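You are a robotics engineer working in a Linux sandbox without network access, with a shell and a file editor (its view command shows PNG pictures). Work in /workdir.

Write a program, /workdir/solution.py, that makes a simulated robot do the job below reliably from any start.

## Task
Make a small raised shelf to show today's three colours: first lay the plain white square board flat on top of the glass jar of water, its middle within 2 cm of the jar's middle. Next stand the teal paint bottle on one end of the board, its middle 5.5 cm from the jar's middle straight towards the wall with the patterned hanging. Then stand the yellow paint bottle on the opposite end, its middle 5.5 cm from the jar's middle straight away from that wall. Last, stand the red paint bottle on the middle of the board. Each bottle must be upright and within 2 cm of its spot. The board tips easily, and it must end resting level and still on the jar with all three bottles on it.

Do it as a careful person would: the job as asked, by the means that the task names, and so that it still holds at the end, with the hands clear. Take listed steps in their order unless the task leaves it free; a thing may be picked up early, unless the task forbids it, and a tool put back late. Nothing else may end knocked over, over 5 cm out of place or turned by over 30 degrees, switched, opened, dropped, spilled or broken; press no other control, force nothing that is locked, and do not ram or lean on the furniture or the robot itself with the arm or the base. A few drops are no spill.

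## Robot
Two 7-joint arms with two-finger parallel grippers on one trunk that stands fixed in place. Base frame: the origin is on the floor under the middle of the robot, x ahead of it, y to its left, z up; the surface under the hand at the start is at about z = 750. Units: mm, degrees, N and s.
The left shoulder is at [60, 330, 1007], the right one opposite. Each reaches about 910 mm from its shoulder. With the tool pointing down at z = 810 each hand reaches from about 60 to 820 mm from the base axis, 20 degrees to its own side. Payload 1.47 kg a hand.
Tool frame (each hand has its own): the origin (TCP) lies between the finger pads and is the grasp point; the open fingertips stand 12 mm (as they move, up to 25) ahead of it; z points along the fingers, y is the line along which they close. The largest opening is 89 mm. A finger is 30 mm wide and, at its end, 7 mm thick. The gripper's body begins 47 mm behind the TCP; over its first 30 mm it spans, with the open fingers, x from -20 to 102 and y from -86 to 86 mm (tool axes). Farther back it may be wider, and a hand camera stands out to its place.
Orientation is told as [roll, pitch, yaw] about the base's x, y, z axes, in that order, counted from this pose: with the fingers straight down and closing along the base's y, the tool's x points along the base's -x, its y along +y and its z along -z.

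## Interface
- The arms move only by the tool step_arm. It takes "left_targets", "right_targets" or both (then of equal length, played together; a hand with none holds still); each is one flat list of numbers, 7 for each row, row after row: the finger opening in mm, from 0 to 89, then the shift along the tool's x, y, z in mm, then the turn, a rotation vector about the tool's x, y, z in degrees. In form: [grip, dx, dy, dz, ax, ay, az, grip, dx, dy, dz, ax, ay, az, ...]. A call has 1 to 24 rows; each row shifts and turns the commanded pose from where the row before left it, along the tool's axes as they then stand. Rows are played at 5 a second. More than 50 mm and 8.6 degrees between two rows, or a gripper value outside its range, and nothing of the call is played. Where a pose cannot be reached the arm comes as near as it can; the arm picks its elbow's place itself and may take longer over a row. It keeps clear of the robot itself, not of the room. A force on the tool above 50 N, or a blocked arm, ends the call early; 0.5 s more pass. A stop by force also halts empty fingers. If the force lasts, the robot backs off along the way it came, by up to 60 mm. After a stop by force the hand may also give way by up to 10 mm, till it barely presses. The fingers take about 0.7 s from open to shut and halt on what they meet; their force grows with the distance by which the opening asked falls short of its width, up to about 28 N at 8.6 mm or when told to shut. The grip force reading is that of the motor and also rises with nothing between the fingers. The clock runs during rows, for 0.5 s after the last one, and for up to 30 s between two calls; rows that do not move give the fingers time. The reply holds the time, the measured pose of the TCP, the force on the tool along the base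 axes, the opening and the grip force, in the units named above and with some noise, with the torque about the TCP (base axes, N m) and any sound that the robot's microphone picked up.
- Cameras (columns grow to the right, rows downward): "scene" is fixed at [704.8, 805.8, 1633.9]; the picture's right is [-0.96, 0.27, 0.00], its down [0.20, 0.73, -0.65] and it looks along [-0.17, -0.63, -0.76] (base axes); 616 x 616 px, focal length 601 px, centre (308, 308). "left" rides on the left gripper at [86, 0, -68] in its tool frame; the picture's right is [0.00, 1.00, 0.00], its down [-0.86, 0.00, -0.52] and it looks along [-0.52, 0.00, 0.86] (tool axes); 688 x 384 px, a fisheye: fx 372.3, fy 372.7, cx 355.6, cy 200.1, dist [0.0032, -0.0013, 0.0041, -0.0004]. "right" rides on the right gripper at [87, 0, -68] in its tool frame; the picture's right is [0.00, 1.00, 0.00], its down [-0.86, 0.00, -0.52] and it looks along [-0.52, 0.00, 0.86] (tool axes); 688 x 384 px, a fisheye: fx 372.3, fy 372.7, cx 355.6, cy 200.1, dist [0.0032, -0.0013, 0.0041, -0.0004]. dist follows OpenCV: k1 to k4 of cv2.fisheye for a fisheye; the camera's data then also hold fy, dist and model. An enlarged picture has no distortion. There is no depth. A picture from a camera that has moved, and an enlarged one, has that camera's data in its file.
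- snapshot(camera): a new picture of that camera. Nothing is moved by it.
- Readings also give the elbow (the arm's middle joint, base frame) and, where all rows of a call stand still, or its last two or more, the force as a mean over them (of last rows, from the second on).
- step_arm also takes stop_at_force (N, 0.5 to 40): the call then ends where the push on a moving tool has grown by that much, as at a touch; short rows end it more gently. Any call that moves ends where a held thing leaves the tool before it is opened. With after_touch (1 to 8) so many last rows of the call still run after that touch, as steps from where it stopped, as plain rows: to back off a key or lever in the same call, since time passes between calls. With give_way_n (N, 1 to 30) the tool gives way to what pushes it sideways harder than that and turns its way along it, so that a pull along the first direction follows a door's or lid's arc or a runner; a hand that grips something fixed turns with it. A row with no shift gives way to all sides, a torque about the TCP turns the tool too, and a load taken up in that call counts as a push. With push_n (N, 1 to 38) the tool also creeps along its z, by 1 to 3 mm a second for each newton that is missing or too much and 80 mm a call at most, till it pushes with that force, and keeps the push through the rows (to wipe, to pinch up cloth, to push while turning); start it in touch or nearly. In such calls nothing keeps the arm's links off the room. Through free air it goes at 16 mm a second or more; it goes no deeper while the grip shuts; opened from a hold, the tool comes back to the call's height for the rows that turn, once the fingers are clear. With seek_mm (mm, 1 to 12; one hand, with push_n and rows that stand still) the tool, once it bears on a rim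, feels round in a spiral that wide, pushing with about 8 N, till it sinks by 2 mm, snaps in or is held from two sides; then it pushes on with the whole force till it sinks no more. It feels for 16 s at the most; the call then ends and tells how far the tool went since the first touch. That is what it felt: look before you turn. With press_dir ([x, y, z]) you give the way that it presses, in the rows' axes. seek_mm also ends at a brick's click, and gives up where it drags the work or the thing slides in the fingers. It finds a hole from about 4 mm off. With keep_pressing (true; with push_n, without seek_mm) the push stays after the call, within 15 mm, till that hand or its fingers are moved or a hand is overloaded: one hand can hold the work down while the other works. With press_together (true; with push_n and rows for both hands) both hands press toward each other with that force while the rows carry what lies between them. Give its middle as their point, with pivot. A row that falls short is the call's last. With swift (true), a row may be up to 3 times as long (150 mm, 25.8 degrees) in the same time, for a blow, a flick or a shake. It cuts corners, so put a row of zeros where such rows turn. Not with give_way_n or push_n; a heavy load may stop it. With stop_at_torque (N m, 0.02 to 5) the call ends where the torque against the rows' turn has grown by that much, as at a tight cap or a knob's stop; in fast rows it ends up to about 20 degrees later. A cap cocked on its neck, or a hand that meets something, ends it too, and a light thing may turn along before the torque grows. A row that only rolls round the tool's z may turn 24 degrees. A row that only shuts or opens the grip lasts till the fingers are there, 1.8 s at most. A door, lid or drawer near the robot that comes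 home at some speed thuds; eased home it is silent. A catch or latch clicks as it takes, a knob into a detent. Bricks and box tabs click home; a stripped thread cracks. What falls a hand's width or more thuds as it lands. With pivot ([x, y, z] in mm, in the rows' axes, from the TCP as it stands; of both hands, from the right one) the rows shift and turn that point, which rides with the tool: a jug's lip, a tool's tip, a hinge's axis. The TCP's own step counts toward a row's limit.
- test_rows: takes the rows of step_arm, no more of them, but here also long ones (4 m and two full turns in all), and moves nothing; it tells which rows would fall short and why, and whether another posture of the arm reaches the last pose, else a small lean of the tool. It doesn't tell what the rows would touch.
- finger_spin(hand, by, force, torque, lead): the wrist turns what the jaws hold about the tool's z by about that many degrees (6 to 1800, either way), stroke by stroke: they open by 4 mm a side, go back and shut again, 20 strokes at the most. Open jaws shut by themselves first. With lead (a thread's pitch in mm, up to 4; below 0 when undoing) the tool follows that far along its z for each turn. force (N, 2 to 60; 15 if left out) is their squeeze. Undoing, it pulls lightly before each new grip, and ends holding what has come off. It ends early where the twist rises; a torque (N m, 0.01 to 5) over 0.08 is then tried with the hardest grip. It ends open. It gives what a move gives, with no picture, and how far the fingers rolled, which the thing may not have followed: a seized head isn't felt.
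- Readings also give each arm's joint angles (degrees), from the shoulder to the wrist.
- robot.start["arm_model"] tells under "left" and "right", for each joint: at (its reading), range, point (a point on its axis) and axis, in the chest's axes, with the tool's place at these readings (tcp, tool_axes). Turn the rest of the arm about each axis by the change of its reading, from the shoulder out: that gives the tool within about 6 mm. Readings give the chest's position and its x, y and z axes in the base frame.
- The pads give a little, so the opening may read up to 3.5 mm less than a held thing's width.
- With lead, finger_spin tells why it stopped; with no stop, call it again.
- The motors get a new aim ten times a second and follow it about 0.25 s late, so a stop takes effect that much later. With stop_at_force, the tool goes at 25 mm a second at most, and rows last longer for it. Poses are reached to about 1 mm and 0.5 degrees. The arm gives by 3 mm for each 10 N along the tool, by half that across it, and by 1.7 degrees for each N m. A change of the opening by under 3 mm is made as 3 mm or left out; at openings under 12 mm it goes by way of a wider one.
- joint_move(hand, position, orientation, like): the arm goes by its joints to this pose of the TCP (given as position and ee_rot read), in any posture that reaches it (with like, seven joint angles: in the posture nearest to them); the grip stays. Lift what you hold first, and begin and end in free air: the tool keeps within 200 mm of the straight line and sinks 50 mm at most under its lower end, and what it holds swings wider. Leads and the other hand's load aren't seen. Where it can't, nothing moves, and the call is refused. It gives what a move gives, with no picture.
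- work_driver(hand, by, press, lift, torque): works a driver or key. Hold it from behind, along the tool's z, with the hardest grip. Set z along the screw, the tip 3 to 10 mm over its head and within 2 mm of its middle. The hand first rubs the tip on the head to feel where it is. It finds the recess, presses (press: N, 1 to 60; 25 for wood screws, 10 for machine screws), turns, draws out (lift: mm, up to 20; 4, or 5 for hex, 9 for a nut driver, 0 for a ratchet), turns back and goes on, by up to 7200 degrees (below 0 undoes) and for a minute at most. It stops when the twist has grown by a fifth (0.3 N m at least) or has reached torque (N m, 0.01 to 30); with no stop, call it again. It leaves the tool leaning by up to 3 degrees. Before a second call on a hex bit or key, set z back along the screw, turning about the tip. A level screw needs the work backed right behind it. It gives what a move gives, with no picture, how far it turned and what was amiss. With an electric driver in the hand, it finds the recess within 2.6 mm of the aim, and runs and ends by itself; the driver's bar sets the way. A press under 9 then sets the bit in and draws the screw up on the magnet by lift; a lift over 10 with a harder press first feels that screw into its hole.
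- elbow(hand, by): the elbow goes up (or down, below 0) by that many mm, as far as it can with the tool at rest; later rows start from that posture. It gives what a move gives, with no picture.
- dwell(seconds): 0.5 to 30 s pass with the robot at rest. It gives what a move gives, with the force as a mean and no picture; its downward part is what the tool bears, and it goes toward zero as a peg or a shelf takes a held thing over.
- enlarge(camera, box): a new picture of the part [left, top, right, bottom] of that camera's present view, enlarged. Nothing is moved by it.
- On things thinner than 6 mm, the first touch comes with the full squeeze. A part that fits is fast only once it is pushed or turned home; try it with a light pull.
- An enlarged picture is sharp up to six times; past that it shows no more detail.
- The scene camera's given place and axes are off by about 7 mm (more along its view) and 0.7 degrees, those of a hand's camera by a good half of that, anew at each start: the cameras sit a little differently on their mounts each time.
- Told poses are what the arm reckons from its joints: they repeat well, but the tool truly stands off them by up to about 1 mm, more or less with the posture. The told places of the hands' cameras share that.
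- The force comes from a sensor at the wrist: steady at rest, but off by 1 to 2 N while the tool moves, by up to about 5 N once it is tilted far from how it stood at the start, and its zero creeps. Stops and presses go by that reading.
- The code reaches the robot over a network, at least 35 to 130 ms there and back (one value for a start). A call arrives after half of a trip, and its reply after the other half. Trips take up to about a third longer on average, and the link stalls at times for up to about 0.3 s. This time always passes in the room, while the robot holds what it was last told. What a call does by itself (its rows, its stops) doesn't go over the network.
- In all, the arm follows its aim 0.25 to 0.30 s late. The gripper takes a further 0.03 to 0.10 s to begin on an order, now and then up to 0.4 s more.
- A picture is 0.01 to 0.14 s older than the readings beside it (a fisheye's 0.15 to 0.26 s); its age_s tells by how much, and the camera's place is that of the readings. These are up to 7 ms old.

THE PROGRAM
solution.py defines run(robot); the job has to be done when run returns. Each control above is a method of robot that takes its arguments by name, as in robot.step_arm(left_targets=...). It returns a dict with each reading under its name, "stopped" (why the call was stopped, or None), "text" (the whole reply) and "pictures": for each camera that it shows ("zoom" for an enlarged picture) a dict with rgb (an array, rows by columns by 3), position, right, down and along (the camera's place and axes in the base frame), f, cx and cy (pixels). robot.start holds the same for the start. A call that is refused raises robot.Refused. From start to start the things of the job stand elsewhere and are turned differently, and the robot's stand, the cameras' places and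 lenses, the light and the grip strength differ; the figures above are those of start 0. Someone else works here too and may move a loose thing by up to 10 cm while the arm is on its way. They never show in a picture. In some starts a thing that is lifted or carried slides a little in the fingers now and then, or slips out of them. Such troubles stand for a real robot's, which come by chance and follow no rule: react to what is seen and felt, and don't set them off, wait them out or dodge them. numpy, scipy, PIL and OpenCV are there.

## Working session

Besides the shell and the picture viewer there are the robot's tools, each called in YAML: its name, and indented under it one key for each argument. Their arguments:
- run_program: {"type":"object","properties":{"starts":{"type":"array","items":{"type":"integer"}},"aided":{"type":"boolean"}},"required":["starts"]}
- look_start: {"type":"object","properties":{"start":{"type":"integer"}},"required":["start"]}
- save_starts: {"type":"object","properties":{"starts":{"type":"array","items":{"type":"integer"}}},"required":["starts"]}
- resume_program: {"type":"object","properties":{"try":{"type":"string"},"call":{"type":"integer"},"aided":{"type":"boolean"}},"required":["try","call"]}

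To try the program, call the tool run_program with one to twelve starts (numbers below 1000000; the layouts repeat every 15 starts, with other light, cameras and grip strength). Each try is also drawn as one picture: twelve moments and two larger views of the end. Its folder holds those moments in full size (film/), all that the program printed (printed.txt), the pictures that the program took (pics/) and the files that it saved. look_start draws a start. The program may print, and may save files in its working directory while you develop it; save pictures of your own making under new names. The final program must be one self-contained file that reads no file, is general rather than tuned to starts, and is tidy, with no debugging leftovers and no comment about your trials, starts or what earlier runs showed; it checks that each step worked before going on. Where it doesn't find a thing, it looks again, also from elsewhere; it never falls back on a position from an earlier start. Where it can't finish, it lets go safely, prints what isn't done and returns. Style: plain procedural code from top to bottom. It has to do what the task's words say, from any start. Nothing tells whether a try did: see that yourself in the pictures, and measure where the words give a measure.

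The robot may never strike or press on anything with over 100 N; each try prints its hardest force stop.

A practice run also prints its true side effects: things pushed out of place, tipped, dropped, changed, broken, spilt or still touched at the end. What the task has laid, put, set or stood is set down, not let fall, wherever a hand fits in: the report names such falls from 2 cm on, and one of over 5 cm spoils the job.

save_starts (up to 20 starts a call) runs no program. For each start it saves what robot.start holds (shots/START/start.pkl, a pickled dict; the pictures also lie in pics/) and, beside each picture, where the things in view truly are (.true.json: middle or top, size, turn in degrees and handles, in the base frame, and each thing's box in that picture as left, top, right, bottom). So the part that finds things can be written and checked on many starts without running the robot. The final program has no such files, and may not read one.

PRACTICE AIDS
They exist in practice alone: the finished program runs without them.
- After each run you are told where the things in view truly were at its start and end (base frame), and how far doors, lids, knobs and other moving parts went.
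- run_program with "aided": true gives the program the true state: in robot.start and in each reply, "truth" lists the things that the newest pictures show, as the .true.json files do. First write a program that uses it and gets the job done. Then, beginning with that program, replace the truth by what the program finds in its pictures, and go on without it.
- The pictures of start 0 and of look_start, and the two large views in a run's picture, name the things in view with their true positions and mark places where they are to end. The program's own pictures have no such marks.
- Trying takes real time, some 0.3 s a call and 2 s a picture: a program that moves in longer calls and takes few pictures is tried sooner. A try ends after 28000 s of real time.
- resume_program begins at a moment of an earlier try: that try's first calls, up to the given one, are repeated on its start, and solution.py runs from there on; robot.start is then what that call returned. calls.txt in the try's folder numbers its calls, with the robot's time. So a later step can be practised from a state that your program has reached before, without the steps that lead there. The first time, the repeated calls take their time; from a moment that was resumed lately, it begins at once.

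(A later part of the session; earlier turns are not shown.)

```bash
cd /workdir && cat src/c_cam.py src/e_find.py
```

```text
# ---------------------------------------------------------------- cameras

def make_view(camera, picture):
    """A picture with its camera's data, and for each pixel how far it can see before an arm is in the way."""
    view = SimpleNamespace(
        camera=camera, rgb=picture["rgb"][..., :3].astype(np.float32), dist=picture.get("dist"),
        told_eye=np.array(picture["position"], float),
        told_axes=Rotation.from_matrix(np.column_stack([picture[k] for k in ("right", "down", "along")])).as_matrix(),
        focal=np.array([picture["f"], picture.get("fy", picture["f"])]),
        centre=np.array([picture["cx"], picture["cy"]]) - 0.5)
    view.whiteness, view.shares = np.log(view.rgb.min(2) + 15), {}
    correct(view)
    view.sight = np.pad(np.full(np.array(view.rgb.shape[:2]) - 2, 5000, np.float32), 1)
    for hand in HANDS:
        centres, radii = spheres_now(hand)
        ahead = (radii < 16) & (np.linalg.norm(centres - view.eye, axis=1) > 60) | (hand != camera)
        view = behind_spheres(view, centres[ahead], 1.15 * radii[ahead] + 4)
    return view


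def all_rays(view):
    rows, columns = view.rgb.shape[:2]
    return rays_of(view, np.stack(np.meshgrid(np.arange(columns), np.arange(rows)), -1)).astype(np.float32)


def behind_spheres(view, centres, radii):
    """A copy of the view in which these spheres hide what lies behind them."""
    rays, sight = all_rays(view), view.sight.copy()
    for way, radius in zip((centres - view.eye).astype(np.float32), radii):
        reach = np.linalg.norm(way)
        sight[(rays @ way > np.sqrt(max(reach ** 2 - radius ** 2, 0))) & (sight > reach)] = reach
    return SimpleNamespace(**{**vars(view), "sight": sight})


def behind_board(view, board):
    """A copy of the view in which the board hides what lies behind it."""
    rays = all_rays(view)
    reach = (board[2] - view.eye[2]) / (rays[..., 2] + 1e-6)
    hit = (reach > 0) & (square_gap(view.eye + reach[..., None] * rays, board) < 8)
    sight = np.where(hit, np.minimum(view.sight, reach - 10), view.sight)
    return SimpleNamespace(**{**vars(view), "sight": sight.astype(np.float32)})


def correct(view):
    """Apply what is known of how the camera sits on its mount."""
    error = world.mount_error[view.camera]
    view.eye = view.told_eye + view.told_axes @ error[:3]
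    view.axes = view.told_axes @ Rotation.from_rotvec(error[3:], degrees=True).as_matrix()


def snap(camera):
    return make_view(camera, world.robot.snapshot(camera=camera)["pictures"][camera])


def zoom_on(place, half):
    """An enlarged part of the scene camera's picture around the place, as a list of one view or of none."""
    scene = world.scene
    middle, size = pixels_of(scene, place), np.array(scene.rgb.shape[1::-1])
    if (middle < 0).any() or (middle > size).any():
        return []
    span = int(min(2 * half * scene.focal[0] / np.linalg.norm(place - scene.eye), size.min()))
    corner = np.clip(middle - span / 2, 0, size - span).astype(int)
    reply = world.robot.enlarge(camera="scene", box=[*corner.tolist(), *(corner + span).tolist()])
    return [make_view("scene", reply["pictures"]["zoom"])]


def bent(view, angle):
    return angle * np.polyval([*view.dist[::-1], 1], angle ** 2)


def pixels_of(view, points):
    local = (points - view.eye) @ view.axes
    if view.dist is None:
        flat = local[..., :2] / np.maximum(local[..., 2:], 1e-3)
    else:
        radius = np.linalg.norm(local[..., :2], axis=-1, keepdims=True) + 1e-9
        flat = local[..., :2] / radius * bent(view, np.minimum(np.arctan2(radius, local[..., 2:]), 1.5))
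    return view.centre + view.focal * flat


def rays_of(view, pixels):
    flat = (pixels - view.centre) / view.focal
    radius = np.linalg.norm(flat, axis=-1, keepdims=True) + 1e-9
    angle = np.arctan(radius) if view.dist is None else 2 * radius - bent(view, radius)
    return np.concatenate([flat / radius * np.sin(angle), np.cos(angle)], -1) @ view.axes.T


def sample(view, image, points, blend=cv2.INTER_LINEAR):
    """Values of an image of this view at points of the room; 0 outside the picture."""
    pixels = pixels_of(view, points).astype(np.float32).reshape(-1, points.shape[-2], 2)
    return cv2.remap(image, pixels, None, blend).reshape(points.shape[:-1] + image.shape[2:])


def shows(view, points, steepness=-1.0):
    """Which points are in the picture, not hidden, and looked down on at least this steeply (a sine)."""
    way = view.eye - points
    reach = np.linalg.norm(way, axis=-1)
    return (sample(view, view.sight, points, cv2.INTER_NEAREST) > reach) & (way[..., 2] > steepness * reach)


def level_grid(centre, half, cell, z, yaw=0.0):
    """A square of points at height z; the first index runs along yaw, the second to its left."""
    steps = np.arange(-half, half + cell / 2, cell)
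    return at_height(centre, z) + steps[:, None, None] * heading(yaw) + steps[None, :, None] * heading(yaw + 90)


def view_pose(hand, eye, target, spin):
    """The tool pose whose camera looks from eye at target, with the fingers on the side of bearing spin."""
    along = unit(target - eye)
    right = unit(np.cross(heading(spin), along))
    offset, axes = world.mount[hand]
    rot = np.column_stack([right, np.cross(along, right), along]) @ axes.T
    return eye - rot @ offset, rot


def features(view):
    """SIFT features of the picture and of its copy laid flat on the table: [(rays, descriptors)] * 2."""
    grey = cv2.createCLAHE(3.0, (8, 8)).apply(view.rgb.mean(2).astype(np.uint8))
    grid = level_grid((650, 0), 600, 1.5, TABLE_Z)
    found = []
    for image, mask in ((grey, view.sight > 3000), (sample(view, grey, grid), shows(view, grid, 0.45))):
        mask = cv2.erode(mask.astype(np.uint8), np.ones((13, 13), np.uint8))
        keys, descriptors = cv2.SIFT_create(1500, contrastThreshold=0.02, enable_precise_upscale=True
                                            ).detectAndCompute(image, mask)
        pixels = np.array([key.pt for key in keys]).reshape(-1, 2)
        if image is grey:
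            rays = rays_of(view, pixels)
        else:
            rays = unit(grid[0, 0] + 1.5 * pixels[:, ::-1] @ np.eye(2, 3) - view.eye)
        found.append((rays, unit(descriptors) if keys else np.zeros((0, 128))))
    return found


def meet(eye_a, ray_a, eye_b, ray_b):
    """Where pairs of rays come nearest, by what angle (radians) they miss, and the nearer range."""
    normal, base = np.cross(ray_a, ray_b), eye_b - eye_a
    size = (normal ** 2).sum(-1) + 1e-9
    range_a = (np.cross(base, ray_b) * normal).sum(-1) / size
    range_b = (np.cross(base, ray_a) * normal).sum(-1) / size
    point = (eye_a + ray_a * range_a[:, None] + eye_b + ray_b * range_b[:, None]) / 2
    miss = (base * normal).sum(-1) / np.sqrt(size * (range_a ** 2 + range_b ** 2 + 1))
    return point, miss, np.minimum(range_a, range_b)


def match_views(views):
    """Pairs of rays that show the same feature: their view numbers and their directions in the camera's axes."""
    found = [features(view) for view in views]
    numbers, directions = [], []
    for (a, b), kind in product(combinations(range(len(views)), 2), range(2)):
        (rays_a, keys_a), (rays_b, keys_b) = found[a][kind], found[b][kind]
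        base = views[b].eye - views[a].eye
        if min(len(rays_a), len(rays_b)) < 10 or np.linalg.norm(base) < 80:
            continue
        unlike = np.sqrt(np.maximum(2 - 2 * keys_a @ keys_b.T, 0))
        unlike[np.abs(unit(np.cross(rays_a, base)) @ rays_b.T) > 0.06] = 0.8
        best, two = unlike.argmin(1), np.partition(unlike, 1, axis=1)[:, :2]
        _, miss, reach = meet(views[a].eye, rays_a, views[b].eye, rays_b[best])
        good = ((two[:, 0] < 0.7 * two[:, 1]) & (two[:, 0] < 0.45) & (unlike.argmin(0)[best] == np.arange(len(best)))
                & (np.abs(miss) < 0.04) & (reach > 150) & (reach < 1600))
        for i in np.flatnonzero(good)[:200]:
            numbers.append((a, b))
            directions.append((rays_a[i] @ views[a].axes, rays_b[best[i]] @ views[b].axes))
    return np.array(numbers), np.array(directions)


def calibrate(views):
    """Find each camera's mounting error from features that the views share; returns those features' places."""
    numbers, directions = match_views(views)
    if len(numbers) < 100:
        raise Trouble("the pictures share too few features")
    cameras = list(world.mount_error)
    spread = np.array([[7] * 3 + [0.7] * 3 if name == "scene" else [4] * 3 + [0.4] * 3 for name in cameras]).ravel()

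    def triangulate(errors):
        world.mount_error.update(zip(cameras, errors.reshape(-1, 6)))
        for view in views:
            correct(view)
        eyes = np.array([view.eye for view in views])[numbers]
        rays = (np.array([view.axes for view in views])[numbers] @ directions[..., None])[..., 0]
        return meet(eyes[:, 0], rays[:, 0], eyes[:, 1], rays[:, 1])

    errors = np.zeros(len(spread))
    for scale in (0.01, 0.003, 0.001):
        errors = least_squares(lambda e: np.r_[triangulate(e)[1] / scale, e / spread], errors,
                               loss="cauchy", x_scale=spread, max_nfev=15).x
    points, miss, _ = triangulate(errors)
    return points[np.abs(miss) < 0.002]


def find_wall(points):
    """The level direction towards the upright plane that bears most features, and its distance; or None."""
    high = points[points[:, 2] > TABLE_Z + 60]
    count, normal, distance = 0, None, 0
    for yaw in range(-180, 180):
        counts = np.convolve(np.histogram(high @ heading(yaw), np.arange(400, 2000, 10))[0], np.ones(5), "same")
        if counts.max() > count:
            count, normal, distance = counts.max(), heading(yaw), 405 + 10 * counts.argmax()
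    if count < 60:
        return None
    for _ in range(3):
        inliers = high[np.abs(high @ normal - distance) < 45]
        spread, axes = np.linalg.eigh(np.cov(inliers[:, :2].T))
        normal = at_height(axes[:, 0] * np.sign(axes[:, 0] @ normal[:2]), 0)
        distance = np.median(inliers @ normal)
    print('wall', count, len(high), np.sqrt(spread).round())  # DBG
    return (normal, distance) if spread[1] > 100 ** 2 else None


# ---------------------------------------------------------------- finding the things

PAINTS = {"teal": ((0.16, 0.66, 0.73), 0.31), "yellow": ((0.79, 0.61, 0.03), 0.13), "red": ((0.98, 0.12, 0.17), 0.24)}
# Parts of a bottle: radius, lower end, upper end, and whether it is a solid rather than a band.
BODY, CAP = (BOTTLE_RADIUS, 0, 73, True), (14, 75, BOTTLE_HEIGHT, True)
LABEL, COLOUR_BAND = (BOTTLE_RADIUS, 5, 35, False), (BOTTLE_RADIUS, 35, 73, False)


def outline_contrast(view, image, points, tangents, outward, probe):
    """Image value just inside minus just outside the outlines (one a row), and a weight for each point.

    The weight is 0 for a hidden point, and less for a far one or where the outline is seen end on.
    """
    across = np.cross(tangents, unit(points - view.eye))
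    out = unit(across) * probe * np.sign((outward * across).sum(-1, keepdims=True))
    inner, outer = sample(view, image, np.stack([points - out, points + out]))
    weight = np.minimum(1, 2 * np.linalg.norm(across, axis=-1)) * min(1, 450 / np.linalg.norm(points[0, 0] - view.eye))
    return inner - outer, weight * (shows(view, points - out) & shows(view, points + out))


def cylinder_outline(view, feet, axes, radius, low, high, solid):
    """Points, tangents and outward directions of the outlines of solid cylinders or of bands around them."""
    way = view.eye - feet
    level = (way * axes).sum(-1, keepdims=True)
    facing = way - level * axes
    limit = np.arccos(np.minimum(radius / (np.linalg.norm(facing, axis=-1, keepdims=True) + 1e-6), 1))
    facing = unit(facing + 1e-6)[:, None]
    sideways = np.cross(axes[:, None], facing)
    share = np.tile(np.linspace(-0.9, 0.9, 12), 2)
    far_side = np.repeat(np.hstack([level < low, level > high]) & solid, 12, axis=1)
    spans = np.where(far_side, np.pi - limit, limit)
    angles = np.hstack([np.pi * far_side + spans * share, limit * np.repeat([1, -1], 12)])[..., None]
    heights = np.r_[np.repeat([low, high], 12), (low + high + share * (high - low)) / 2]
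    radial = np.cos(angles) * facing + np.sin(angles) * sideways
    tangents = np.cos(angles) * sideways - np.sin(angles) * facing
    tangents[:, :24] *= spans[..., None]
    tangents[:, 24:] = axes[:, None]
    ends = np.repeat([-1, 1, 0, 0], 12)[:, None]
    outward = axes[:, None] * ends + radial * (solid | (ends == 0))
    return feet[:, None] + axes[:, None] * heights[:, None] + radius * radial, tangents, outward


def mean_seen(parts, least):
    """Weighted mean of the contrasts of several outlines; less weight than least counts against it."""
    return sum((step * seen).sum(1) for step, seen in parts) / np.maximum(sum(s.sum(1) for _, s in parts), least)


def climb(score, start, steps):
    """Search around start, in ever finer steps, for the values with the best score(values, probe)."""
    moves = np.array(list(product(*[(0, -step, step) if step else (0,) for step in steps])))
    best = np.array(start, float)
    for scale, probe in ((1, 5), (0.5, 3), (0.25, 2), (0.1, 1.5)):
        for _ in range(8):
            choice = score(best + scale * moves, probe).argmax()
            best = best + scale * moves[choice]
            if choice == 0:
                break
    return score(best[None], 3)[0], best


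def peaks(field, grid, count, size):
    """The places of the highest local maxima of a field over the table."""
    field = np.nan_to_num(field) * ~off_table(grid, -25)
    rows, columns = np.nonzero((field == ndimage.maximum_filter(field, size)) & (field > 0))
    places = []
    for k in np.argsort(-field[rows, columns]):
        if all(apart(grid[rows[k], columns[k]], place) > 20 for place in places):
            places.append(grid[rows[k], columns[k]])
        if len(places) == count:
            break
    return places


def nearest_views(views, place, count=4):
    """The views that show this place from nearest by."""
    showing = [view for view in views if shows(view, level_grid(place, 60, 30, place[2])).mean() > 0.3]
    return sorted(showing or views, key=lambda view: np.linalg.norm(view.eye - place))[:count]


def search_grid(z, near):
    return level_grid((620, 0), 700, 4, z) if near is None else level_grid(near, 200, 4, z)


def white_level(view, image, points):
    """About the brightest that the image shows at these points; a window elsewhere in it counts for little."""
    values = sample(view, image, points)[shows(view, points, 0.2)]
    return np.percentile(np.r_[values, 0], 97).clip(0.3 * np.percentile(image, 99))


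def fit_board(views, guess, steps):
    """Fit a level square (x, y, z, yaw) to the views; the score is about 1 for the plain board."""
    views = nearest_views(views, np.array(guess[:3]))
    around = level_grid(guess, 130, 8, guess[2])
    blues = [view.rgb[..., 2] / white_level(view, view.rgb[..., 2], around) for view in views]
    side, share = np.repeat(np.arange(4) * 90, 14), np.tile(np.linspace(-68, 68, 14), 4)

    def score(values, probe):
        angles = np.radians(values[:, 3:] + side)
        normals = np.stack([np.cos(angles), np.sin(angles), 0 * angles], -1)
        tangents = np.cross(UP, normals)
        rim = values[:, None, :3] + BOARD_HALF * normals + share[:, None] * tangents
        parts = []
        for view, blue in zip(views, blues):
            points = rim - UP * BOARD_THICK / 2 * np.sign(((view.eye - rim) * normals).sum(-1, keepdims=True))
            step, seen = outline_contrast(view, blue, points, tangents, normals + points - rim, probe)
            parts.append((np.tanh(step / 0.6) / 0.8, seen * (unit(view.eye - rim)[..., 2] > 0.3)))
        return mean_seen(parts, 14)

    return climb(score, guess, steps)


def find_board(views, heights, near=None):
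    """The plain square board as (x, y, z, yaw), lying level at one of these heights; or None.

    With near, the board as it was last seen, only the surroundings of that are searched.
    """
    levels = [white_level(view, view.rgb.max(2), search_grid(BOARD_Z, near)) for view in views]
    tints = [((np.abs(warmth(view)) > 0.35) | (view.rgb.min(2) < 0.38 * level)).astype(np.float32)
             for view, level in zip(views, levels)]
    best = (0.65, None)
    for z in heights:
        grid = search_grid(z, near)
        pale = 1 - median_seen(views, tints, grid, 0.3)[0]
        plain = cv2.boxFilter(np.nan_to_num(pale, nan=0.6), -1, (25, 25)) - 0.75
        guesses = [[*place, yaw] for place, yaw in product(peaks(blur(plain, 3), grid, 5, 15), (0, 30, 60))]
        for guess in guesses + ([] if near is None else [near]):
            score, board = fit_board(views, guess, (8, 8, 0, 8))
            inside = np.nan_to_num(pale, nan=1)[square_gap(grid, board) < -10]
            if score > 0.45 and inside.size: print('   jar? board', round(score, 2), round(inside.mean(), 2), board)  # DBG
            if score > best[0] and inside.size and inside.mean() > 0.93 - 0.2 * (z > CLUTTER_Z):
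                best = (score, board)
    print('board', np.round(best[0], 2), best[1])  # DBG
    return best[1]


def fit_shelf(views):
    """The board, if it still lies level on the jar about where it was; or None."""
    views = [behind_spheres(view, *bottle_spheres(None)) for view in views]
    score, board = fit_board(views, [*world.shelf[:2], SHELF_Z - BOARD_THICK / 2, world.shelf[3]], (6, 6, 0, 5))
    print('shelf', round(score, 2), (board - world.shelf).round(1))  # DBG
    return board if score > 0.4 else None


def square_gap(points, board):
    """Level distance from points to the board's outline; below 0 inside."""
    local = np.abs((points - board[:3]) @ turn("z", board[3])[:, :2]) - BOARD_HALF
    return np.linalg.norm(np.maximum(local, 0), axis=-1) + np.minimum(local.max(-1), 0)


def jar_score(views):
    """A score for places of the jar: the glass is cooler in colour than wood, and darker or lighter than the rest."""
    images = [np.dstack([-warmth(view), np.log(view.rgb.mean(2) + 10)]) for view in views]

    def score(feet, probe):
        parts = []
        for view, image in zip(views, images):
            outline = cylinder_outline(view, feet, 0 * feet + UP, JAR_RADIUS, 1, JAR_HEIGHT - 1, True)
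            step, seen = outline_contrast(view, image, *outline, probe)
            parts.append((np.clip(step[..., 0], 0, 1) + 0.5 * np.minimum(np.abs(step[..., 1]), 0.4), seen))
        return mean_seen(parts, 14)

    return score


def find_jar(views, near=None):
    """The middle of the jar's foot, or None; it takes less to confirm it where it was last seen."""
    grid = search_grid(TABLE_Z, near)[::2, ::2]
    rough, field = jar_score(views), np.zeros(grid.shape[:2])
    for row, on_table in enumerate(~off_table(grid)):
        if on_table.any():
            field[row, on_table] = rough(grid[row, on_table], 7)
    best = (0.6, None)
    for place in peaks(field, grid, 6, 5):
        score, foot = climb(jar_score(nearest_views(views, place + JAR_HEIGHT / 2 * UP)), place, (6, 6, 0))
        print('   jar?', round(score, 2), foot[:2])  # DBG
        score += 0.25 * (world.jar is not None and apart(foot, world.jar) < 10)
        best = max(best, (score, foot), key=lambda fit: fit[0])
    print('jar', round(best[0], 2))  # DBG
    return best[1]


def paint_share(view, paint):
    """How much of each pixel has the colour of this paint."""
    if paint not in view.shares:
        colour, spread = PAINTS[paint]
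        unlike = np.linalg.norm(unit(view.rgb + 2) - colour, axis=-1)
        lit = np.clip(view.rgb.max(2) / 12 - 1.5, 0, 1)
        view.shares[paint] = (lit * np.clip(1.4 - unlike / spread, 0, 1)).astype(np.float32)
    return view.shares[paint]


def bottle_spheres(but):
    """Centres and radii of spheres that cover the bottles which stand or lie about, except this one."""
    centres = [foot + height * axis for paint, (foot, axis) in world.bottles.items() if paint != but
               for height in range(13, 90, 18)]
    return np.reshape(centres, (-1, 3)), np.full(len(centres), BOTTLE_RADIUS + 4)


def side_on(view, foot, axis, least):
    """From 0 to 1, how well the view shows a bottle's side; it takes this least slant (a sine) to the axis."""
    return np.clip(4 * (np.linalg.norm(np.cross(unit(view.eye - foot - 50 * axis), axis)) - least), 0, 1)


def bottle_match(views, paint, feet, axes, probe, least_slant=0.25):
    """How well bottles at these places match the views: by their band of colour, and by their white cap and label."""
    bands, whites = [], []
    for view in views:
        aslant = side_on(view, feet.mean(0), unit(axes.mean(0)), least_slant)
        outline = cylinder_outline(view, feet, axes, *COLOUR_BAND)
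        step, seen = outline_contrast(view, paint_share(view, paint), *outline, probe)
        bands.append((step, seen * aslant))
        for shape, weight in ((CAP, 1), (LABEL, aslant)):
            step, seen = outline_contrast(view, view.whiteness, *cylinder_outline(view, feet, axes, *shape), probe)
            whites.append((np.clip(step, 0, 1), seen * weight))
    return mean_seen(bands, 12), mean_seen(whites, 12)


def foot_and_axis(values):
    """Feet and axes of bottles told by (x, y, z of the middle, yaw, lean towards yaw)."""
    axes = Rotation.from_euler("yz", values[..., [4, 3]], degrees=True).apply(UP)
    return values[..., :3] - BOTTLE_HEIGHT / 2 * axes, axes


def fit_bottle(views, paint, guess, steps):
    views = nearest_views(views, np.array(guess[:3]))

    def score(values, probe):
        band, white = bottle_match(views, paint, *foot_and_axis(values), probe)
        return band * (0.5 + 0.7 * white)

    return climb(score, guess, steps)


def confirm_bottle(views, paint, foot, axis):
    """How far the bottle is from where it was thought to be, seen even from straight above; None if it is gone."""
    def score(shifts, probe):
        return sum(bottle_match(views, paint, foot + shifts, 0 * shifts + axis, probe))

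    match, error = climb(score, np.zeros(3), (4, 4, 0))
    print('confirm', paint, round(match, 2), error)  # DBG
    return error if match > 0.6 and np.linalg.norm(error) < 9 else None


def fit_held_bottle(views, paint, pose, foot, axis):
    """The foot and the axis of a bottle between the pads, which may have slid or swung from these; or None.

    The fingers hide much of its colour, so edges of any kind count too, and a big change needs clear evidence.
    """
    views = [behind_spheres(view, *bottle_spheres(paint)) for view in views]
    lights = [np.log(blur(view.rgb, 0.8) + 10) for view in views]
    across, pads = pose[1][:, 1], pose[0] + 15 * pose[1][:, 2]

    def bottles(values):
        swing = Rotation.from_rotvec(np.outer(values[:, 2], across), degrees=True)
        axes = swing.apply(axis)
        slide = values[:, :1] * np.cross(across, axes) + values[:, 1:2] * axes + values[:, 3:] * across
        return pads + swing.apply(foot - pads) + slide, axes

    def score(values, probe):
        placed, edges = bottles(values), []
        for view, light in zip(views, lights):
            for shape, weight in ((BODY, 1), (CAP, 1), (LABEL, side_on(view, foot, axis, 0.5))):
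                step, seen = outline_contrast(view, light, *cylinder_outline(view, *placed, *shape), probe)
                edges.append((np.tanh(np.linalg.norm(step, axis=-1) / 0.4), seen * weight))
        band, white = bottle_match(views, paint, *placed, probe, 0.5)
        change = np.log1p(((values / [6, 8, 6, 4]) ** 2).sum(1))
        return 0.5 * band + 0.7 * white + mean_seen(edges, 24) - 0.06 * change

    grid = np.array(list(product(range(-12, 13, 6), range(-36, 19, 6), range(-32, 33, 8), [0])), float)
    fits = [climb(score, start, (3, 3, 4, 2)) for start in (np.zeros(4), *grid[np.argsort(-score(grid, 6))[:2]])]
    match, values = max(fits, key=lambda fit: fit[0])
    print('in hand', paint, round(match, 2), values)  # DBG
    feet, axes = bottles(values[None] * [1, 1, 1, 0])
    return (feet[0], axes[0]) if match > 0.7 else None


def find_bottle(views, paint, near=None):
    """The bottle's foot and axis, whether it stands or lies, on the table, a canvas or the shelf; or None."""
    views = [behind_spheres(view, *bottle_spheres(paint)) for view in views]
    shares = [paint_share(view, paint) for view in views]
    score, best = 0, None
    for base, lean in ((TABLE_Z, 0), (SHELF_Z, 0), (CANVAS_Z, 0), (TABLE_Z, 90), (CANVAS_Z, 90)):
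        grid = search_grid(base + (BOTTLE_RADIUS if lean else BOTTLE_HEIGHT / 2), near)
        seen = [shows(view, grid).astype(np.float32) for view in views]
        field = sum(sample(v, share, grid) * s for v, share, s in zip(views, shares, seen)) / (sum(seen) + 0.5)
        for place, yaw in product(peaks(blur(field, 2) - 0.15, grid, 3, 9), range(0, 360, 45) if lean else [0]):
            match, values = fit_bottle(views, paint, [*place, yaw, lean], (6, 6, 0, 12 * (lean > 0), 0))
            if match > score * (1.15 if base == CANVAS_Z else 1):
                score, best = match, values
        if score > 0.45 and base == CANVAS_Z:
            break
    if best is not None and best[4]:
        score, best = fit_bottle(views, paint, best, (4, 4, 5, 6, 5))
    print(paint, np.round(score, 2), best)  # DBG
    return foot_and_axis(best) if score > 0.25 else None
```

```bash
cd /workdir && cat src/d_map.py src/f_look.py dev/t30.py dev/dbg.py
```

```text
# ---------------------------------------------------------------- the table

def blur(image, sigma):
    return cv2.GaussianBlur(image, (0, 0), sigma)


def warmth(view):
    """Log of red over blue: high on wood, about 0 on the board and low on glass."""
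    return np.log((view.rgb[..., 0] + 6) / (view.rgb[..., 2] + 6))


def median_seen(views, images, grid, steepness=0.45):
    """For each point the median of what the views show there (NaN if none does), and how many do."""
    seen = np.array([shows(view, grid, steepness) for view in views])
    values = np.sort(np.where(seen, [sample(v, image, grid) for v, image in zip(views, images)], np.nan), 0)
    count = seen.sum(0)
    return np.take_along_axis(values, np.maximum(count - 1, 0)[None] // 2, 0)[0], count


def grain_agreement(views, grid):
    """How well the views' fine textures agree on the grid: high on the table top, about 0 beside it."""
    total, squares, count = np.zeros((3,) + grid.shape[:2], np.float32)
    for view in views:
        seen = cv2.erode(shows(view, grid, 0.5).astype(np.uint8), np.ones((9, 9), np.uint8))
        light = np.log(sample(view, blur(view.rgb.mean(2), 0.7), grid) + 8)
        grain = blur(light, 1) - blur(light, 3)
        grain *= seen / np.sqrt(blur(grain ** 2, 4) + 1e-5)
        total, squares, count = total + grain, squares + grain ** 2, count + seen
    return blur(total ** 2 - squares, 4) / blur(count * (count - 1) + 0.01, 4), count


def sharpen_edge(views, middle, inward, half_length):
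    """Shift and turn a guessed table edge to where the views from over the table see a step in brightness."""
    views = [view for view in views if (view.eye - middle) @ heading(inward) > 0] or views
    along = np.linspace(-half_length, half_length, 80)[:, None]
    across = np.arange(-30.0, 56.0)[:, None, None]
    lights = [np.log(view.rgb.mean(2) + 8) for view in views]
    best = (0, middle, inward)
    for yaw in inward + np.arange(-4, 4.1, 0.25):
        points = middle + along * heading(yaw + 90) + across * heading(yaw)
        strength = np.zeros(len(across) - 4)
        for view, light in zip(views, lights):
            seen = shows(view, points, 0.45).all(0)
            if seen.sum() > 25:
                light = sample(view, light, points)[:, seen]
                strength += np.abs(np.median(light[4:] - light[:-4], 1)) * seen.sum()
        if strength.max() > best[0]:
            best = (strength.max(), middle + across[strength.argmax() + 2, 0] * heading(yaw), yaw)
    return best[1:]


def map_table(views):
    """Find the table's front edge, its right end, the open bay beside that end, and the colour of its wood."""
    yaw = bearing(world.wallward)
    grid = level_grid((600, 0), 700, 2, TABLE_Z, yaw)
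    agreement, count = grain_agreement(views, grid)
    warm = median_seen(views, [warmth(view) for view in views], grid)[0]
    known = (count >= 3) & (grid[..., 0] > 185)
    world.wood = float(np.median(warm[known & (agreement > 0.5)]))
    wooden = warm > 0.62 * world.wood
    top = np.where(known & wooden, np.clip(agreement - 0.25, -0.2, 0.2), 0)
    corners = cv2.boxFilter(top, -1, (200, 130), anchor=(0, 0), borderType=cv2.BORDER_CONSTANT)
    corners -= np.roll(cv2.boxFilter(top, -1, (200, 20), anchor=(0, 0), borderType=cv2.BORDER_CONSTANT), 20, 0) / 2
    corners -= np.roll(cv2.boxFilter(top, -1, (40, 130), anchor=(0, 0), borderType=cv2.BORDER_CONSTANT), 40, 1) / 2
    row, column = np.unravel_index(corners.argmax(), corners.shape)
    print('corner', corners.max().round(3), round(world.wood, 2))  # DBG
    if corners.max() < 0.12:
        raise Trouble("the table's edges were not found")
    corner = grid[row, column]
    front, yaw = sharpen_edge(views, corner + 330 * heading(yaw + 90), yaw, 300)
    end, _ = sharpen_edge(views, corner + 150 * heading(yaw), yaw + 90, 130)
    world.wallward, world.leftward = heading(yaw), heading(yaw + 90)
    world.corner = at_height(front + ((end - front) @ world.leftward) * world.leftward, TABLE_Z)
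    bay = (blur(agreement, 3) > 0.35) | ~wooden
    blocked = (bay & known)[row + 75:, max(column - 125, 0):column - 15].mean(1) > 0.3
    world.bay_depth = 140 + 2 * int(np.argmax(np.r_[blocked, True]))


def off_table(points, margin=0):
    """Which points lie before the table's front edge or over the bay, these being moved in by the margin."""
    depth, width = np.moveaxis(table_axes(points), -1, 0)
    return (depth < margin) | ((width < margin) & (depth < world.bay_depth))


def map_clutter(views):
    """Map what lies on the table apart from the things of the job; what was not seen counts as clutter."""
    cells = level_grid(world.corner, 1100, 4, TABLE_Z, bearing(world.wallward))
    centres = np.vstack([world.jar + np.outer([15, 46, 77], UP), bottle_spheres(None)[0]])
    views = [behind_spheres(view, centres, np.where(np.arange(len(centres)) < 3, 46, 24)) for view in views]
    warm = median_seen(views, [warmth(view) for view in views], cells)[0]
    bare = (warm > 0.62 * world.wood) | (square_gap(cells, world.board) < 12)
    for place, radius, top in standing_posts():
        bare |= post_gap(cells, place, radius, top) < np.where(np.isnan(warm), 45, 14)
    clutter = ~off_table(cells, 10) & ~(bare & (table_axes(cells)[..., 1] >= 0))
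    world.to_clutter = 4 * ndimage.distance_transform_edt(~ndimage.binary_opening(clutter, np.ones((2, 2))))
    world.to_table = 4 * ndimage.distance_transform_edt(off_table(cells))


def table_point(depth, width):
    return world.corner + np.multiply.outer(depth, world.wallward) + np.multiply.outer(width, world.leftward)


def table_axes(points):
    """How far points lie behind the table's front edge and to the left of its right end."""
    return (points - world.corner) @ np.column_stack([world.wallward, world.leftward])


def cell_value(field, points):
    index = np.moveaxis(table_axes(points) + 1100, -1, 0) / 4
    return ndimage.map_coordinates(field, index, order=1, mode="nearest")


def surface_gap(centres, clutter_z):
    """Distance from an arm's spheres to the table, the wall and the clutter (taken as taller for the links)."""
    z = centres[..., 2]
    if world.to_table is None:
        return np.minimum(z - 880, 850 - centres[..., 0])
    tops = TABLE_Z + (clutter_z - TABLE_Z) * np.repeat([1, 1.7, 3.9], [z.shape[1] - 10, 4, 6])
    gap = world.wall_distance - 40 - centres @ world.wallward
    for field, top in ((world.to_table, TABLE_Z), (world.to_clutter, tops)):
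        gap = np.minimum(gap, np.hypot(cell_value(field, centres), np.maximum(z - top, 0)))
    return gap


# ---------------------------------------------------------------- looking

SURVEY = [((370, 300, 1230), (400, 250, 750), 180), ((640, 260, 1230), (720, 230, 750), 180),
          ((480, 30, 1230), (560, 100, 750), 100), ((300, 330, 1200), (650, 200, 750), 25),
          ((380, 120, 1180), (1000, 120, 880), 0), ((400, 320, 1130), (1000, 200, 880), 5)]


def survey(extra):
    """Look over the table and the wall with both hands, from places shifted by extra; returns the views."""
    views = []
    for hand in HANDS:
        park(hand)
    for hand in HANDS:
        mirror = np.array([1.0, SIDE[hand], 1.0])
        set_fingers(hand, 89)
        for eye, target, spin in SURVEY:
            routes = [[view_pose(hand, mirror * eye + extra, mirror * target + 3 * extra, SIDE[hand] * spin + more)]
                      for more in (0, -15, 15)]
            if enter_route(hand, routes, rank_routes(hand, routes, 89, standing_posts())) is not None:
                rest()
                views.append(snap(hand))
        if world.jar is not None:
            watch(hand, at_height(world.jar, SHELF_Z), 25, world.leftward)
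            rest()
            views.append(snap(hand))
        park(hand)
    return views


def rest():
    note(world.robot.dwell(seconds=0.5))


def hidden_share(hand, eye, place, paint):
    """How much of a bottle's room around the place the other arm and the other bottles hide from this eye."""
    centres, radii = map(np.concatenate, zip(spheres_now(other_hand(hand)), bottle_spheres(paint)))
    ways = place + np.array(list(product((-15, 15), (-15, 15), (-40, -15, 15, 40)))) - eye
    along = (centres - eye) @ unit(ways).T
    near = ((centres - eye) ** 2).sum(1)[:, None] - along ** 2 < radii[:, None] ** 2
    return (near & (along < np.linalg.norm(ways, axis=1))).any(0).mean()


def watch(hand, place, slope, along=UP, paint=None):
    """Bring the hand's camera to where it looks down on the place at this slope, at best along the given line."""
    offset, axes = world.mount[hand]
    routes, costs = [], []
    for yaw, spin in product(range(0, 360, 20), (0, 90, 180, 270)):
        camera = aim(yaw, 90 - slope, spin)
        eye, rot = place - (330 + slope) * camera[:, 2], camera @ axes.T
        routes.append([(eye - rot @ offset, rot)])
        costs.append(6 * hidden_share(hand, eye, place, paint) - 1.5 * abs(heading(yaw) @ along))
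    posts = [(foot, radius + 40, top + 30) for foot, radius, top in standing_posts()]
    enter_route(hand, routes, sorted(rank_routes(hand, routes, 89, posts), key=lambda r: r[0] + costs[r[1]]))
    set_fingers(hand, 89)


def glance(place, half=170):
    """New views of the place from every camera that faces it."""
    rest()
    views = zoom_on(place, half)
    for hand in HANDS:
        tcp, rot = pose_of(hand)
        offset, axes = world.mount[hand]
        way = (place - tcp - rot @ offset) @ rot @ axes
        if np.linalg.norm(way) < 700 and abs(way[0]) < 1.2 * way[2] and abs(way[1]) < 0.7 * way[2]:
            views.append(snap(hand))
    dbg_views(views)  # DBG
    return views


def need(found, name):
    if found is None:
        raise Trouble(f"the {name} was not found")
    return found


def locate_things(views):
    """Find the jar, the board and the three bottles anywhere in these views."""
    world.board = None if world.shelf is None else fit_shelf(views)
    if world.board is None:
        world.board = need(find_board(views, (BOARD_Z, SHELF_Z - BOARD_THICK / 2)), "board")
    world.shelf = world.board if world.board[2] > CLUTTER_Z else None
    world.jar = need(find_jar([behind_board(view, world.board) for view in views], world.shelf), "jar")
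    world.bottles = {paint: need(find_bottle(views, paint), paint + " bottle") for paint in PAINTS}
    dbg_state()  # DBG
    map_clutter(views)


def study_room():
    """Calibrate the cameras, find the wall and the table's edges, and locate the things."""
    views = []
    for extra in ((0, 0, 0), (-30, 50, 0), (-30, -50, 0)):
        earlier, views = views, survey(np.array(extra))
        rest()
        world.scene = snap("scene")
        try:
            if world.corner is None:
                points = calibrate(earlier + views + [world.scene])
                world.wallward, world.wall_distance = need(find_wall(points), "wall with the hanging")
                map_table(earlier + views)
            locate_things(views)
            return
        except Trouble as trouble:
            print(f"Looking again: {trouble}.")
    raise Trouble("the things could not be found from anywhere")


exec(open('/workdir/dev/ov.py').read())
L=[]
def print(*a): L.append(a)
P=[];N=[]
for k,run in enumerate(sorted(r for r in os.listdir('/workdir/runs') if r>'011')):
    if k%2!=int(sys.argv[1]): continue
    for f in sorted(glob.glob(f'/workdir/runs/{run}/v*.pkz')):
        n=int(os.path.basename(f)[1:-4]);vs,st,T=load(run,n)
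        if not st.get('held') or st['shelf'] is None or 'bottle' not in st['held']['name']: continue
        views,T=getv(run,n);h=world.held.hand;hf=held_thing(h)[0]
        if apart(hf,world.jar)>80: continue
        high=hf[2]>SHELF_Z+30;name=world.held.name.split()[0]
        for p,(foot,axis) in world.bottles.items():
            vv=[behind_spheres(v,*bottle_spheres(p)) for v in views]
            if foot[2]>CLUTTER_Z:
                e=confirm_bottle(vv,p,foot,axis);P.append((high,float(L[-1][2]),float(np.linalg.norm(L[-1][3])),run,n,p))
            elif p=='yellow' or (p=='red' and name=='yellow'):
                confirm_bottle(vv,p,spot_of(p),UP);N.append((high,float(L[-1][2]),float(np.linalg.norm(L[-1][3]))))
for high in (True,False):
    a=[p for p in P if p[0]==high];b=[p for p in N if p[0]==high]
    builtins.print('high',high,'present',len(a),[(p[1],round(p[2]),*p[3:]) for p in sorted(a,key=lambda p:p[1])[:4]],'max err',sorted(round(p[2],1) for p in a)[-4:],'| absent',len(b),[(p[1],round(p[2])) for p in sorted(b,key=lambda p:-p[1])[:6]])


import pickle,time,builtins
np.set_printoptions(precision=1,suppress=True,linewidth=200)
LOG=open("log.txt","w");T0=time.time()
def print(*a):
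    s=" ".join(map(str,a)).replace('np.float64','').replace('np.float32','').replace('array','')
    LOG.write(s+"\n");LOG.flush()
    if s[:1].isupper(): builtins.print(s)
TRUTH={};NV=[0]
NAMES={'practice canvas board':'board','rinse jar':'jar','teal paint bottle':'teal','yellow paint bottle':'yellow','red paint bottle':'red',
 'teal paint bottle cap':'tealcap','yellow paint bottle cap':'yellowcap','red paint bottle cap':'redcap'}
class Spy:
    def __init__(s,r): s._r=r;s.n=0
    def __getattr__(s,k):
        f=getattr(s._r,k)
        if k in('start','Refused'): return f
        def g(**kw):
            r=f(**kw);s.n+=1
            if r.get('pictures') and r.get('truth'):
                for t in r['truth']:
                    if t['name'] in NAMES:
                        n=NAMES[t['name']];o=TRUTH.get(n)
                        if o and n in('board','jar','teal','yellow','red') and np.linalg.norm(np.subtract(o['centre'],t['centre']))>3: print('   truth',n,o['centre'],'->',t['centre'],'tilt',t['tilt'],'call',s.n)
                        TRUTH[n]=t
            if k in('step_arm','joint_move') and r.get('stopped') and 'as much as was asked' not in r['stopped']: print('   STOP',s.n,r['stopped'])
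            if r.get('sound') or r.get('sounds'): print('   SOUND',s.n,r.get('sound') or r.get('sounds'))
            return r
        return g
def dbg_wake(): world.robot=Spy(world.robot)
def dbg_views(views):
    NV[0]+=1
    st={k:v for k,v in vars(world).items() if k not in('robot','scene','reading','to_table','to_clutter')}
    st['reading']={k:v for k,v in world.reading.items() if k not in('pictures','text')}
    import zlib
    vs=[{**vars(v),'shares':{},'whiteness':None,'rgb':v.rgb.astype(np.uint8),'sight':v.sight.astype(np.uint16)} for v in views]
    if st.get('held'): st['held']=vars(st['held'])
    open(f'v{NV[0]:02d}.pkz','wb').write(zlib.compress(pickle.dumps((vs,st,dict(TRUTH))),1))
    print(f'  views {NV[0]} call {world.robot.n} t {world.reading["clock"]} real {time.time()-T0:.0f}',[v.camera for v in views])
def dbg_bottle(p,foot,axis):
    if p in TRUTH: print('   err',p,foot+43*axis-TRUTH[p]['centre'],'lean',round(lean_of(axis),1),'true',TRUTH[p]['tilt'])
def dbg_state():
    if not TRUTH: return
    s='   err'
    if 'board' in TRUTH: s+=f" board {world.board[:3]-TRUTH['board']['centre']} {(world.board[3]-TRUTH['board']['yaw']+45)%90-45:.0f} t{TRUTH['board']['tilt']}"
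    if 'jar' in TRUTH: s+=f" jar {world.jar[:2]-TRUTH['jar']['centre'][:2]}"
    for p,(f,a) in world.bottles.items():
        if p in TRUTH: s+=f" {p[0]} {f+43*a-TRUTH[p]['centre']}"
    print(s)
```

```bash
cd /workdir && cat src/g_board.py; cat dev/ed.py dev/drop.py dev/move.py
```

```text
# ---------------------------------------------------------------- the board

BOARD_INSET = 35.0
SLIDE_OPENING, PINCH_OPENING = 46, 36
BOARD_CARRY_Z = SHELF_Z + 60


def spot_of(name):
    return at_height(world.jar + SPOTS[name] * world.wallward, SHELF_Z)


def aim_of(name):
    return spot_of(name) + LEEWAY[name] * world.wallward


def board_gap(places, yaw):
    """Least gap between the board, lying at these places, and the jar, the bottles and the clutter."""
    rim = np.array([BOARD_HALF * heading(yaw + side) + along * heading(yaw + side + 90)
                    for side in range(0, 360, 90) for along in np.linspace(-75, 60, 10)])
    points = at_height((0, 0), TABLE_Z) + places[..., None, :] * [1, 1, 0] + rim
    gap = cell_value(world.to_clutter, points)
    for post in standing_posts():
        gap = np.minimum(gap, post_gap(points, *post))
    return gap.min(-1)


def slide_paths():
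    """Ways to slide the board to a free edge, as (cost, the board half way, the board at the edge)."""
    start = world.board
    goals = [(BOARD_INSET, width) for width in np.r_[45:700:55, table_axes(start[:3])[1]]]
    goals += [(depth, BOARD_INSET) for depth in np.arange(45, world.bay_depth - 75, 25)]
    depths, widths = np.meshgrid(np.arange(BOARD_INSET, 450, 8), np.arange(BOARD_INSET, 800, 8), indexing="ij")
    vias = np.stack([depths[::3, ::4], widths[::3, ::4]], -1).reshape(-1, 2)
    vias = np.vstack([vias, table_axes(start[:3])])
    shares = np.linspace(0, 1, 25)[:, None, None]
    askew = (start[3] - bearing(world.wallward) + 45) % 90 - 45
    paths = []
    for twist in (0, -askew, np.copysign(30, askew) - askew):
        first = table_axes(start[:3]) + shares[::2] * (vias - table_axes(start[:3]))
        gaps = np.array([board_gap(table_point(*points.T), start[3] + twist * share)
                         for points, share in zip(first, shares[::2].ravel())])
        leeway = np.minimum(gaps[0] - 3, 12) * np.clip(1 - np.linalg.norm(first - first[0], axis=-1) / 60, 0, 1)
        first_gap = np.where(gaps > leeway, np.maximum(gaps, 12 * (leeway != 0)), 0).min(0)
        field = board_gap(table_point(depths, widths), start[3] + twist)
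        for goal in goals:
            second = np.moveaxis(vias + shares * (goal - vias) - BOARD_INSET, -1, 0) / 8
            gap = np.minimum(first_gap, ndimage.map_coordinates(field, second, order=1, mode="nearest").min(0))
            length = np.linalg.norm(vias - first[0], axis=1) + np.linalg.norm(vias - goal, axis=1)
            cost = length / 300 + 40 / np.clip(gap, 0.1, 50) + abs(twist) / 60
            best = cost.argmin()
            if gap[best] > 5:
                paths.append((cost[best], *(np.r_[table_point(*point)[:2], BOARD_Z, start[3] + twist]
                                            for point in (vias[best], goal))))
    return paths


def pinch_routes(board):
    """Ways to pinch the board where it juts over an edge, as (cost, route)."""
    choices = []
    edges = (bearing(world.wallward), bearing(world.leftward))
    for inward, inset in zip(edges, table_axes(board[:3])):
        for slant, roll in product((0, -15, 15, -30, 30), (90, 270)):
            along = heading(inward + slant)
            tips = max((inset + 11 + 15 * abs(np.sin(np.radians(slant)))) / np.cos(np.radians(slant)), 50)
            overlap = BOARD_HALF / np.abs(along @ turn("z", board[3])).max() - tips
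            if overlap > 19:
                grip = board[:3] - (tips + tip_length(0)) * along, aim(inward + slant, 90, roll)
                before = moved(grip, -(overlap + 35) * along)
                choices.append((max(36 - overlap, 0) / 15, [
                    moved(before, 130 * UP), before, grip, moved(grip, (BOARD_CARRY_Z - BOARD_Z) * UP)]))
    return choices


def lay_routes(pose, board):
    """Ways to carry the board, held in this pose, over the jar, to lay it there and to draw back."""
    routes = []
    for twist in range(-120, 121, 20):
        swing = turn("z", twist)
        above = at_height(aim_of("board") + swing @ (pose[0] - board[:3]), BOARD_CARRY_Z), swing @ pose[1]
        laid = moved(above, (SHELF_Z - BOARD_THICK / 2 - BOARD_CARRY_Z) * UP)
        back = moved(laid, -85 * laid[1][:, 2])
        routes.append([pose, above, laid, back, moved(back, 110 * UP)])
    return routes


def rank_pinches(boards, costs):
    """The best pinches that lead on to the jar, as (cost, board number, hand, route, first joints)."""
    choices = [(costs[n] + cost, n, route) for n, board in enumerate(boards) for cost, route in pinch_routes(board)]
    found = []
    for hand in HANDS:
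        ranking = rank_routes(hand, [choice[2] for choice in choices], PINCH_OPENING, standing_posts())
        tried = []
        for cost, number, first, last in sorted(ranking, key=lambda r: r[0] + choices[r[1]][0]):
            if len(tried) < 12 and not any(number == n and np.abs(first - q).max() < 40 for n, q in tried):
                tried.append((number, first))
                extra, n, route = choices[number]
                lays = rank_routes(hand, lay_routes(route[-1], boards[n]), 12, standing_posts(), last)
                if lays:
                    found.append((cost + extra + lays[0][0], n, hand, route, first))
    return sorted(found, key=lambda choice: choice[0])


def slide_routes(hand, via, goal):
    """Ways to press the fingertips on the board and to draw it along."""
    start, routes = world.board, []
    outward = bearing((start[:3] + goal[:3]) / 2 - shoulder(hand))
    for yaw, tilt, aside in product(outward + np.arange(-90, 91, 22.5), (12, 28, 44), (0, 38)):
        rot = aim(yaw, tilt, 180)
        offset = BOARD_THICK / 2 * UP - aside * heading(yaw) - rot @ [-15, 0, tip_length(SLIDE_OPENING)]
        poses = [(board[:3] + turn("z", board[3] - start[3]) @ offset, turn("z", board[3] - start[3]) @ rot)
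                 for board in (start, via, goal)]
        routes.append([moved(poses[0], 130 * UP), *poses, moved(poses[-1], 130 * UP)])
    return routes


def plan_slide():
    """The hand, its routes and their ranking for a slide that ends where the board can be pinched."""
    paths = slide_paths()
    pinches = rank_pinches([path[2] for path in paths], [path[0] for path in paths])
    print('slide paths', len(paths), 'pinches', [(round(p[0], 1), p[2], table_axes(paths[p[1]][2][:3]).round()) for p in pinches[:3]])  # DBG
    for number in list(dict.fromkeys(pinch[1] for pinch in pinches))[:5]:
        _, via, goal = paths[number]
        for end in (goal, via):
            plans = []
            for hand in HANDS:
                routes = slide_routes(hand, via, end)
                ranking = rank_routes(hand, routes, SLIDE_OPENING, standing_posts(), touching=True)
                if ranking and apart(end, world.board) > 3:
                    plans.append((hand, routes, sorted(ranking, key=lambda r: r[0] + 0.7 * (r[1] % 2))))
            if plans:
                print('slide', table_axes(world.board[:3]).round(), table_axes(via[:3]).round(), table_axes(end[:3]).round(), round(end[3] - world.board[3]), paths[number][0])  # DBG
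                return min(plans, key=lambda plan: plan[2][0][0])
    raise Trouble("there is no clear way to slide the board to an edge")


def look_at_board(hand):
    """Find the board on the table and the jar anew, if need be with the other hand; returns how far either moved."""
    board, jar = world.board, world.jar
    views = glance(board[:3], 260)
    found = find_board(views, [BOARD_Z], board)
    if found is None:
        watch(other_hand(hand), board[:3], 50)
        views = glance(board[:3], 260)
        found = find_board([view for view in views if view.camera != hand], [BOARD_Z], board)
        park(other_hand(hand))
    world.board = need(found, "board")
    if sum(shows(view, level_grid(jar, 40, 40, TABLE_Z + 50)).mean() for view in views) > 0.8:
        seen = find_jar(views, jar)
        world.jar = jar if seen is None else seen
    dbg_state()  # DBG
    return max(apart(board, world.board), apart(jar, world.jar), abs((board[3] - world.board[3] + 45) % 90 - 45))


def slide_board():
    """Draw the board with the fingertips till it juts over a free edge of the table, and see where it ends up."""
    hand, routes, ranking = plan_slide()
    set_fingers(hand, SLIDE_OPENING)
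    _, touch, via, goal, above = routes[need(enter_route(hand, routes, ranking), "way to the board")]
    if look_at_board(hand) > 9:
        park(hand)
        return
    if not approach(hand, [moved(touch, 14 * UP)], 6) or not feel_down(hand, touch[0][2], 3):
        raise Trouble("the fingers did not come down on the board")
    if look_at_board(hand) > 12:
        raise Trouble("the board or the jar has been moved")
    press = (pose_of(hand)[0][2] - 2 - touch[0][2]) * UP
    glide(hand, [moved(pose, press) for pose in (touch, via, goal)], 12)
    print('slid', world.reading[hand + "_wrist_force"])  # DBG
    shift(hand, 8 * UP, 4)
    glide(hand, [above])
    world.board = np.r_[goal[0] + goal[1] @ touch[1].T @ (world.board[:3] - touch[0]),
                        world.board[3] + bearing((goal[1] @ touch[1].T)[:, 0])]
    park(hand)
    watch(hand, world.board[:3], 65)
    look_at_board(hand)
    park(hand)


def pinch_board(hand, route, joints):
    """Pinch the jutting board by its faces and lift it; tells whether the hand holds it."""
    set_fingers(hand, PINCH_OPENING)
    need(enter_route(hand, [route], [(0, 0, joints, None)]), "way to the board's edge")
    if look_at_board(hand) > 7:
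        return False
    if not approach(hand, route[1:3], 5):
        glide(hand, route[1::-1], 15)
        raise Trouble("the hand met something on its way to the board's edge")
    if not 1.5 < set_fingers(hand, 16, 0, 0, 0) < 7:
        set_fingers(hand, PINCH_OPENING)
        glide(hand, route[1::-1], 15)
        raise Trouble("the fingers did not close on the board")
    take_hold(hand, "board", world.board[:3], heading(world.board[3]))
    world.taken_from = route
    carry(hand, route[3:], 15)
    return True


def held_board(hand):
    middle, side = held_thing(hand)
    return np.r_[middle, bearing(side)]


def measure_held_board(hand):
    """See how the board sits in the fingers; returns the level way from its middle to its spot over the jar."""
    views = glance(at_height(world.jar, SHELF_Z - 20), 220)
    check_hold(hand)
    expected = held_board(hand)
    score, board = fit_board(views, expected, (6, 6, 0, 5))
    print('held board', round(score, 2), (board - expected).round(1))  # DBG
    if score < 0.7:
        board = need(find_board(views, [expected[2]], expected), "board in the hand")
    take_hold(hand, "board", board[:3], heading(board[3]))
    world.board = board
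    world.jar = need(find_jar([behind_board(view, board) for view in views], world.jar), "jar")
    dbg_state()  # DBG
    return (aim_of("board") - board[:3]) * [1, 1, 0]


def lay_board(hand):
    """Carry the held board over the jar, centre it by sight and lower it till the jar bears it."""
    helper = other_hand(hand)
    for _ in range(5):
        routes = lay_routes(pose_of(hand), held_board(hand))
        ranking = rank_routes(hand, routes, 12, standing_posts(), joints_of(hand))
        usable = (routes[r[1]] for r in ranking[:6] if can_glide(hand, routes[r[1]][1:]))
        _, above, laid, back, away = need(next(usable, None), "way to the jar")
        carry(hand, [above], 25)
        watch(helper, at_height(world.jar, SHELF_Z), 45)
        error = measure_held_board(hand)
        if np.linalg.norm(error) < 25:
            carry(hand, [moved(laid, error + 12 * UP)], 10, stop_at_force=5)
            landed = feel_down(hand, laid[0][2], 1)
            if np.linalg.norm(measure_held_board(hand)) < 7 and landed:
                break
            carry(hand, [moved(above, error)], 10)
        park(helper)
    else:
        raise Trouble("the board could not be brought to rest on the middle of the jar")
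    let_go(hand, 14, 24)
    glide(hand, [moved(back, error)], 12)
    world.shelf = world.board
    glide(hand, [moved(away, error)])
    measure_shelf(glance(at_height(world.jar, SHELF_Z), 200))
    for name in HANDS:
        park(name)


def measure_shelf(views):
    """Check that the board lies level on the jar, and note where."""
    world.board = world.shelf = need(fit_shelf(views), "level board on the jar")


def place_board():
    """One step towards having the board on the jar: a slide to the edge, or the pinch and the lay."""
    pinches = rank_pinches([world.board], [0])
    print('pinches', [(round(p[0], 1), p[2]) for p in pinches[:4]])  # DBG
    if not pinches:
        slide_board()
        return
    _, _, hand, route, joints = pinches[0]
    if pinch_board(hand, route, joints):
        lay_board(hand)
    else:
        park(hand)


def sub(f,a,b,n=1):
    f='/workdir/src/'+f if '/' not in f else f
    s=open(f).read()
    assert a in s,(f,a)
    open(f,'w').write(s.replace(a,b) if n==0 else s.replace(a,b,n))
def swap(f,start,end,new):
    f='/workdir/src/'+f if '/' not in f else f
    s=open(f).read();a=s.index(start);b=s.index(end,a+1) if end else len(s)
    open(f,'w').write(s[:a]+new+s[b:])

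# practice only: topple bottles on their first pick
_pick=pick_bottle;DONE=set();RNG=np.random.default_rng()
def pick_bottle(paint,pick):
    if paint in DONE or world.held or len(DONE)>=2 or (paint=='teal' and RNG.random()<0.3): return _pick(paint,pick)
    DONE.add(paint);h=pick.hand
    pick.route[3]=moved(pick.route[2],25*UP)
    if not _pick(paint,pick): return False
    p,r=pose_of(h);f,a=held_thing(h)
    for k in range(30):
        yaw=RNG.uniform(-180,180);S=Rotation.from_rotvec(heading(yaw+90)*28,degrees=True).as_matrix()
        pose=(p+30*UP,S@r)
        if rank_routes(h,[[(p,r),pose]],60,standing_posts(),joints_of(h),touching=True): break
    print('DROP',paint,round(yaw),k)
    glide(h,[pose]);let_go(h,60);rest();shift(h,100*UP)
    raise Trouble('forced drop')


# falsify beliefs once each, as if the things had been moved
_done=set();_rng=np.random.default_rng()
def _off(d=None):
    return heading(_rng.uniform(0,360))*(d or _rng.uniform(50,100))
_pb,_lb,_pbot=place_board,lay_board,place_bottle
def place_board():
    if 'b' not in _done:
        _done.add('b')
        for _ in range(200):
            o=_off();b=world.board+np.r_[o,_rng.uniform(-20,20)]
            if board_gap(b[None,:3],b[3])[0]>8 and not off_table(b[:3],80): world.board=b;print('FAKE board',o);break
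    _pb()
def lay_board(hand):
    if 'j' not in _done:
        _done.add('j');o=_off();world.jar=world.jar+o;print('FAKE jar',o)
    _lb(hand)
def place_bottle(p):
    if p not in _done:
        _done.add(p);f,a=world.bottles[p]
        for _ in range(200):
            o=_off()
            if all(apart(f+o,g)>60 for q,(g,_a) in world.bottles.items()) and not off_table(f+o,30): world.bottles[p]=f+o,a;print('FAKE',p,o);break
    _pbot(p)
```

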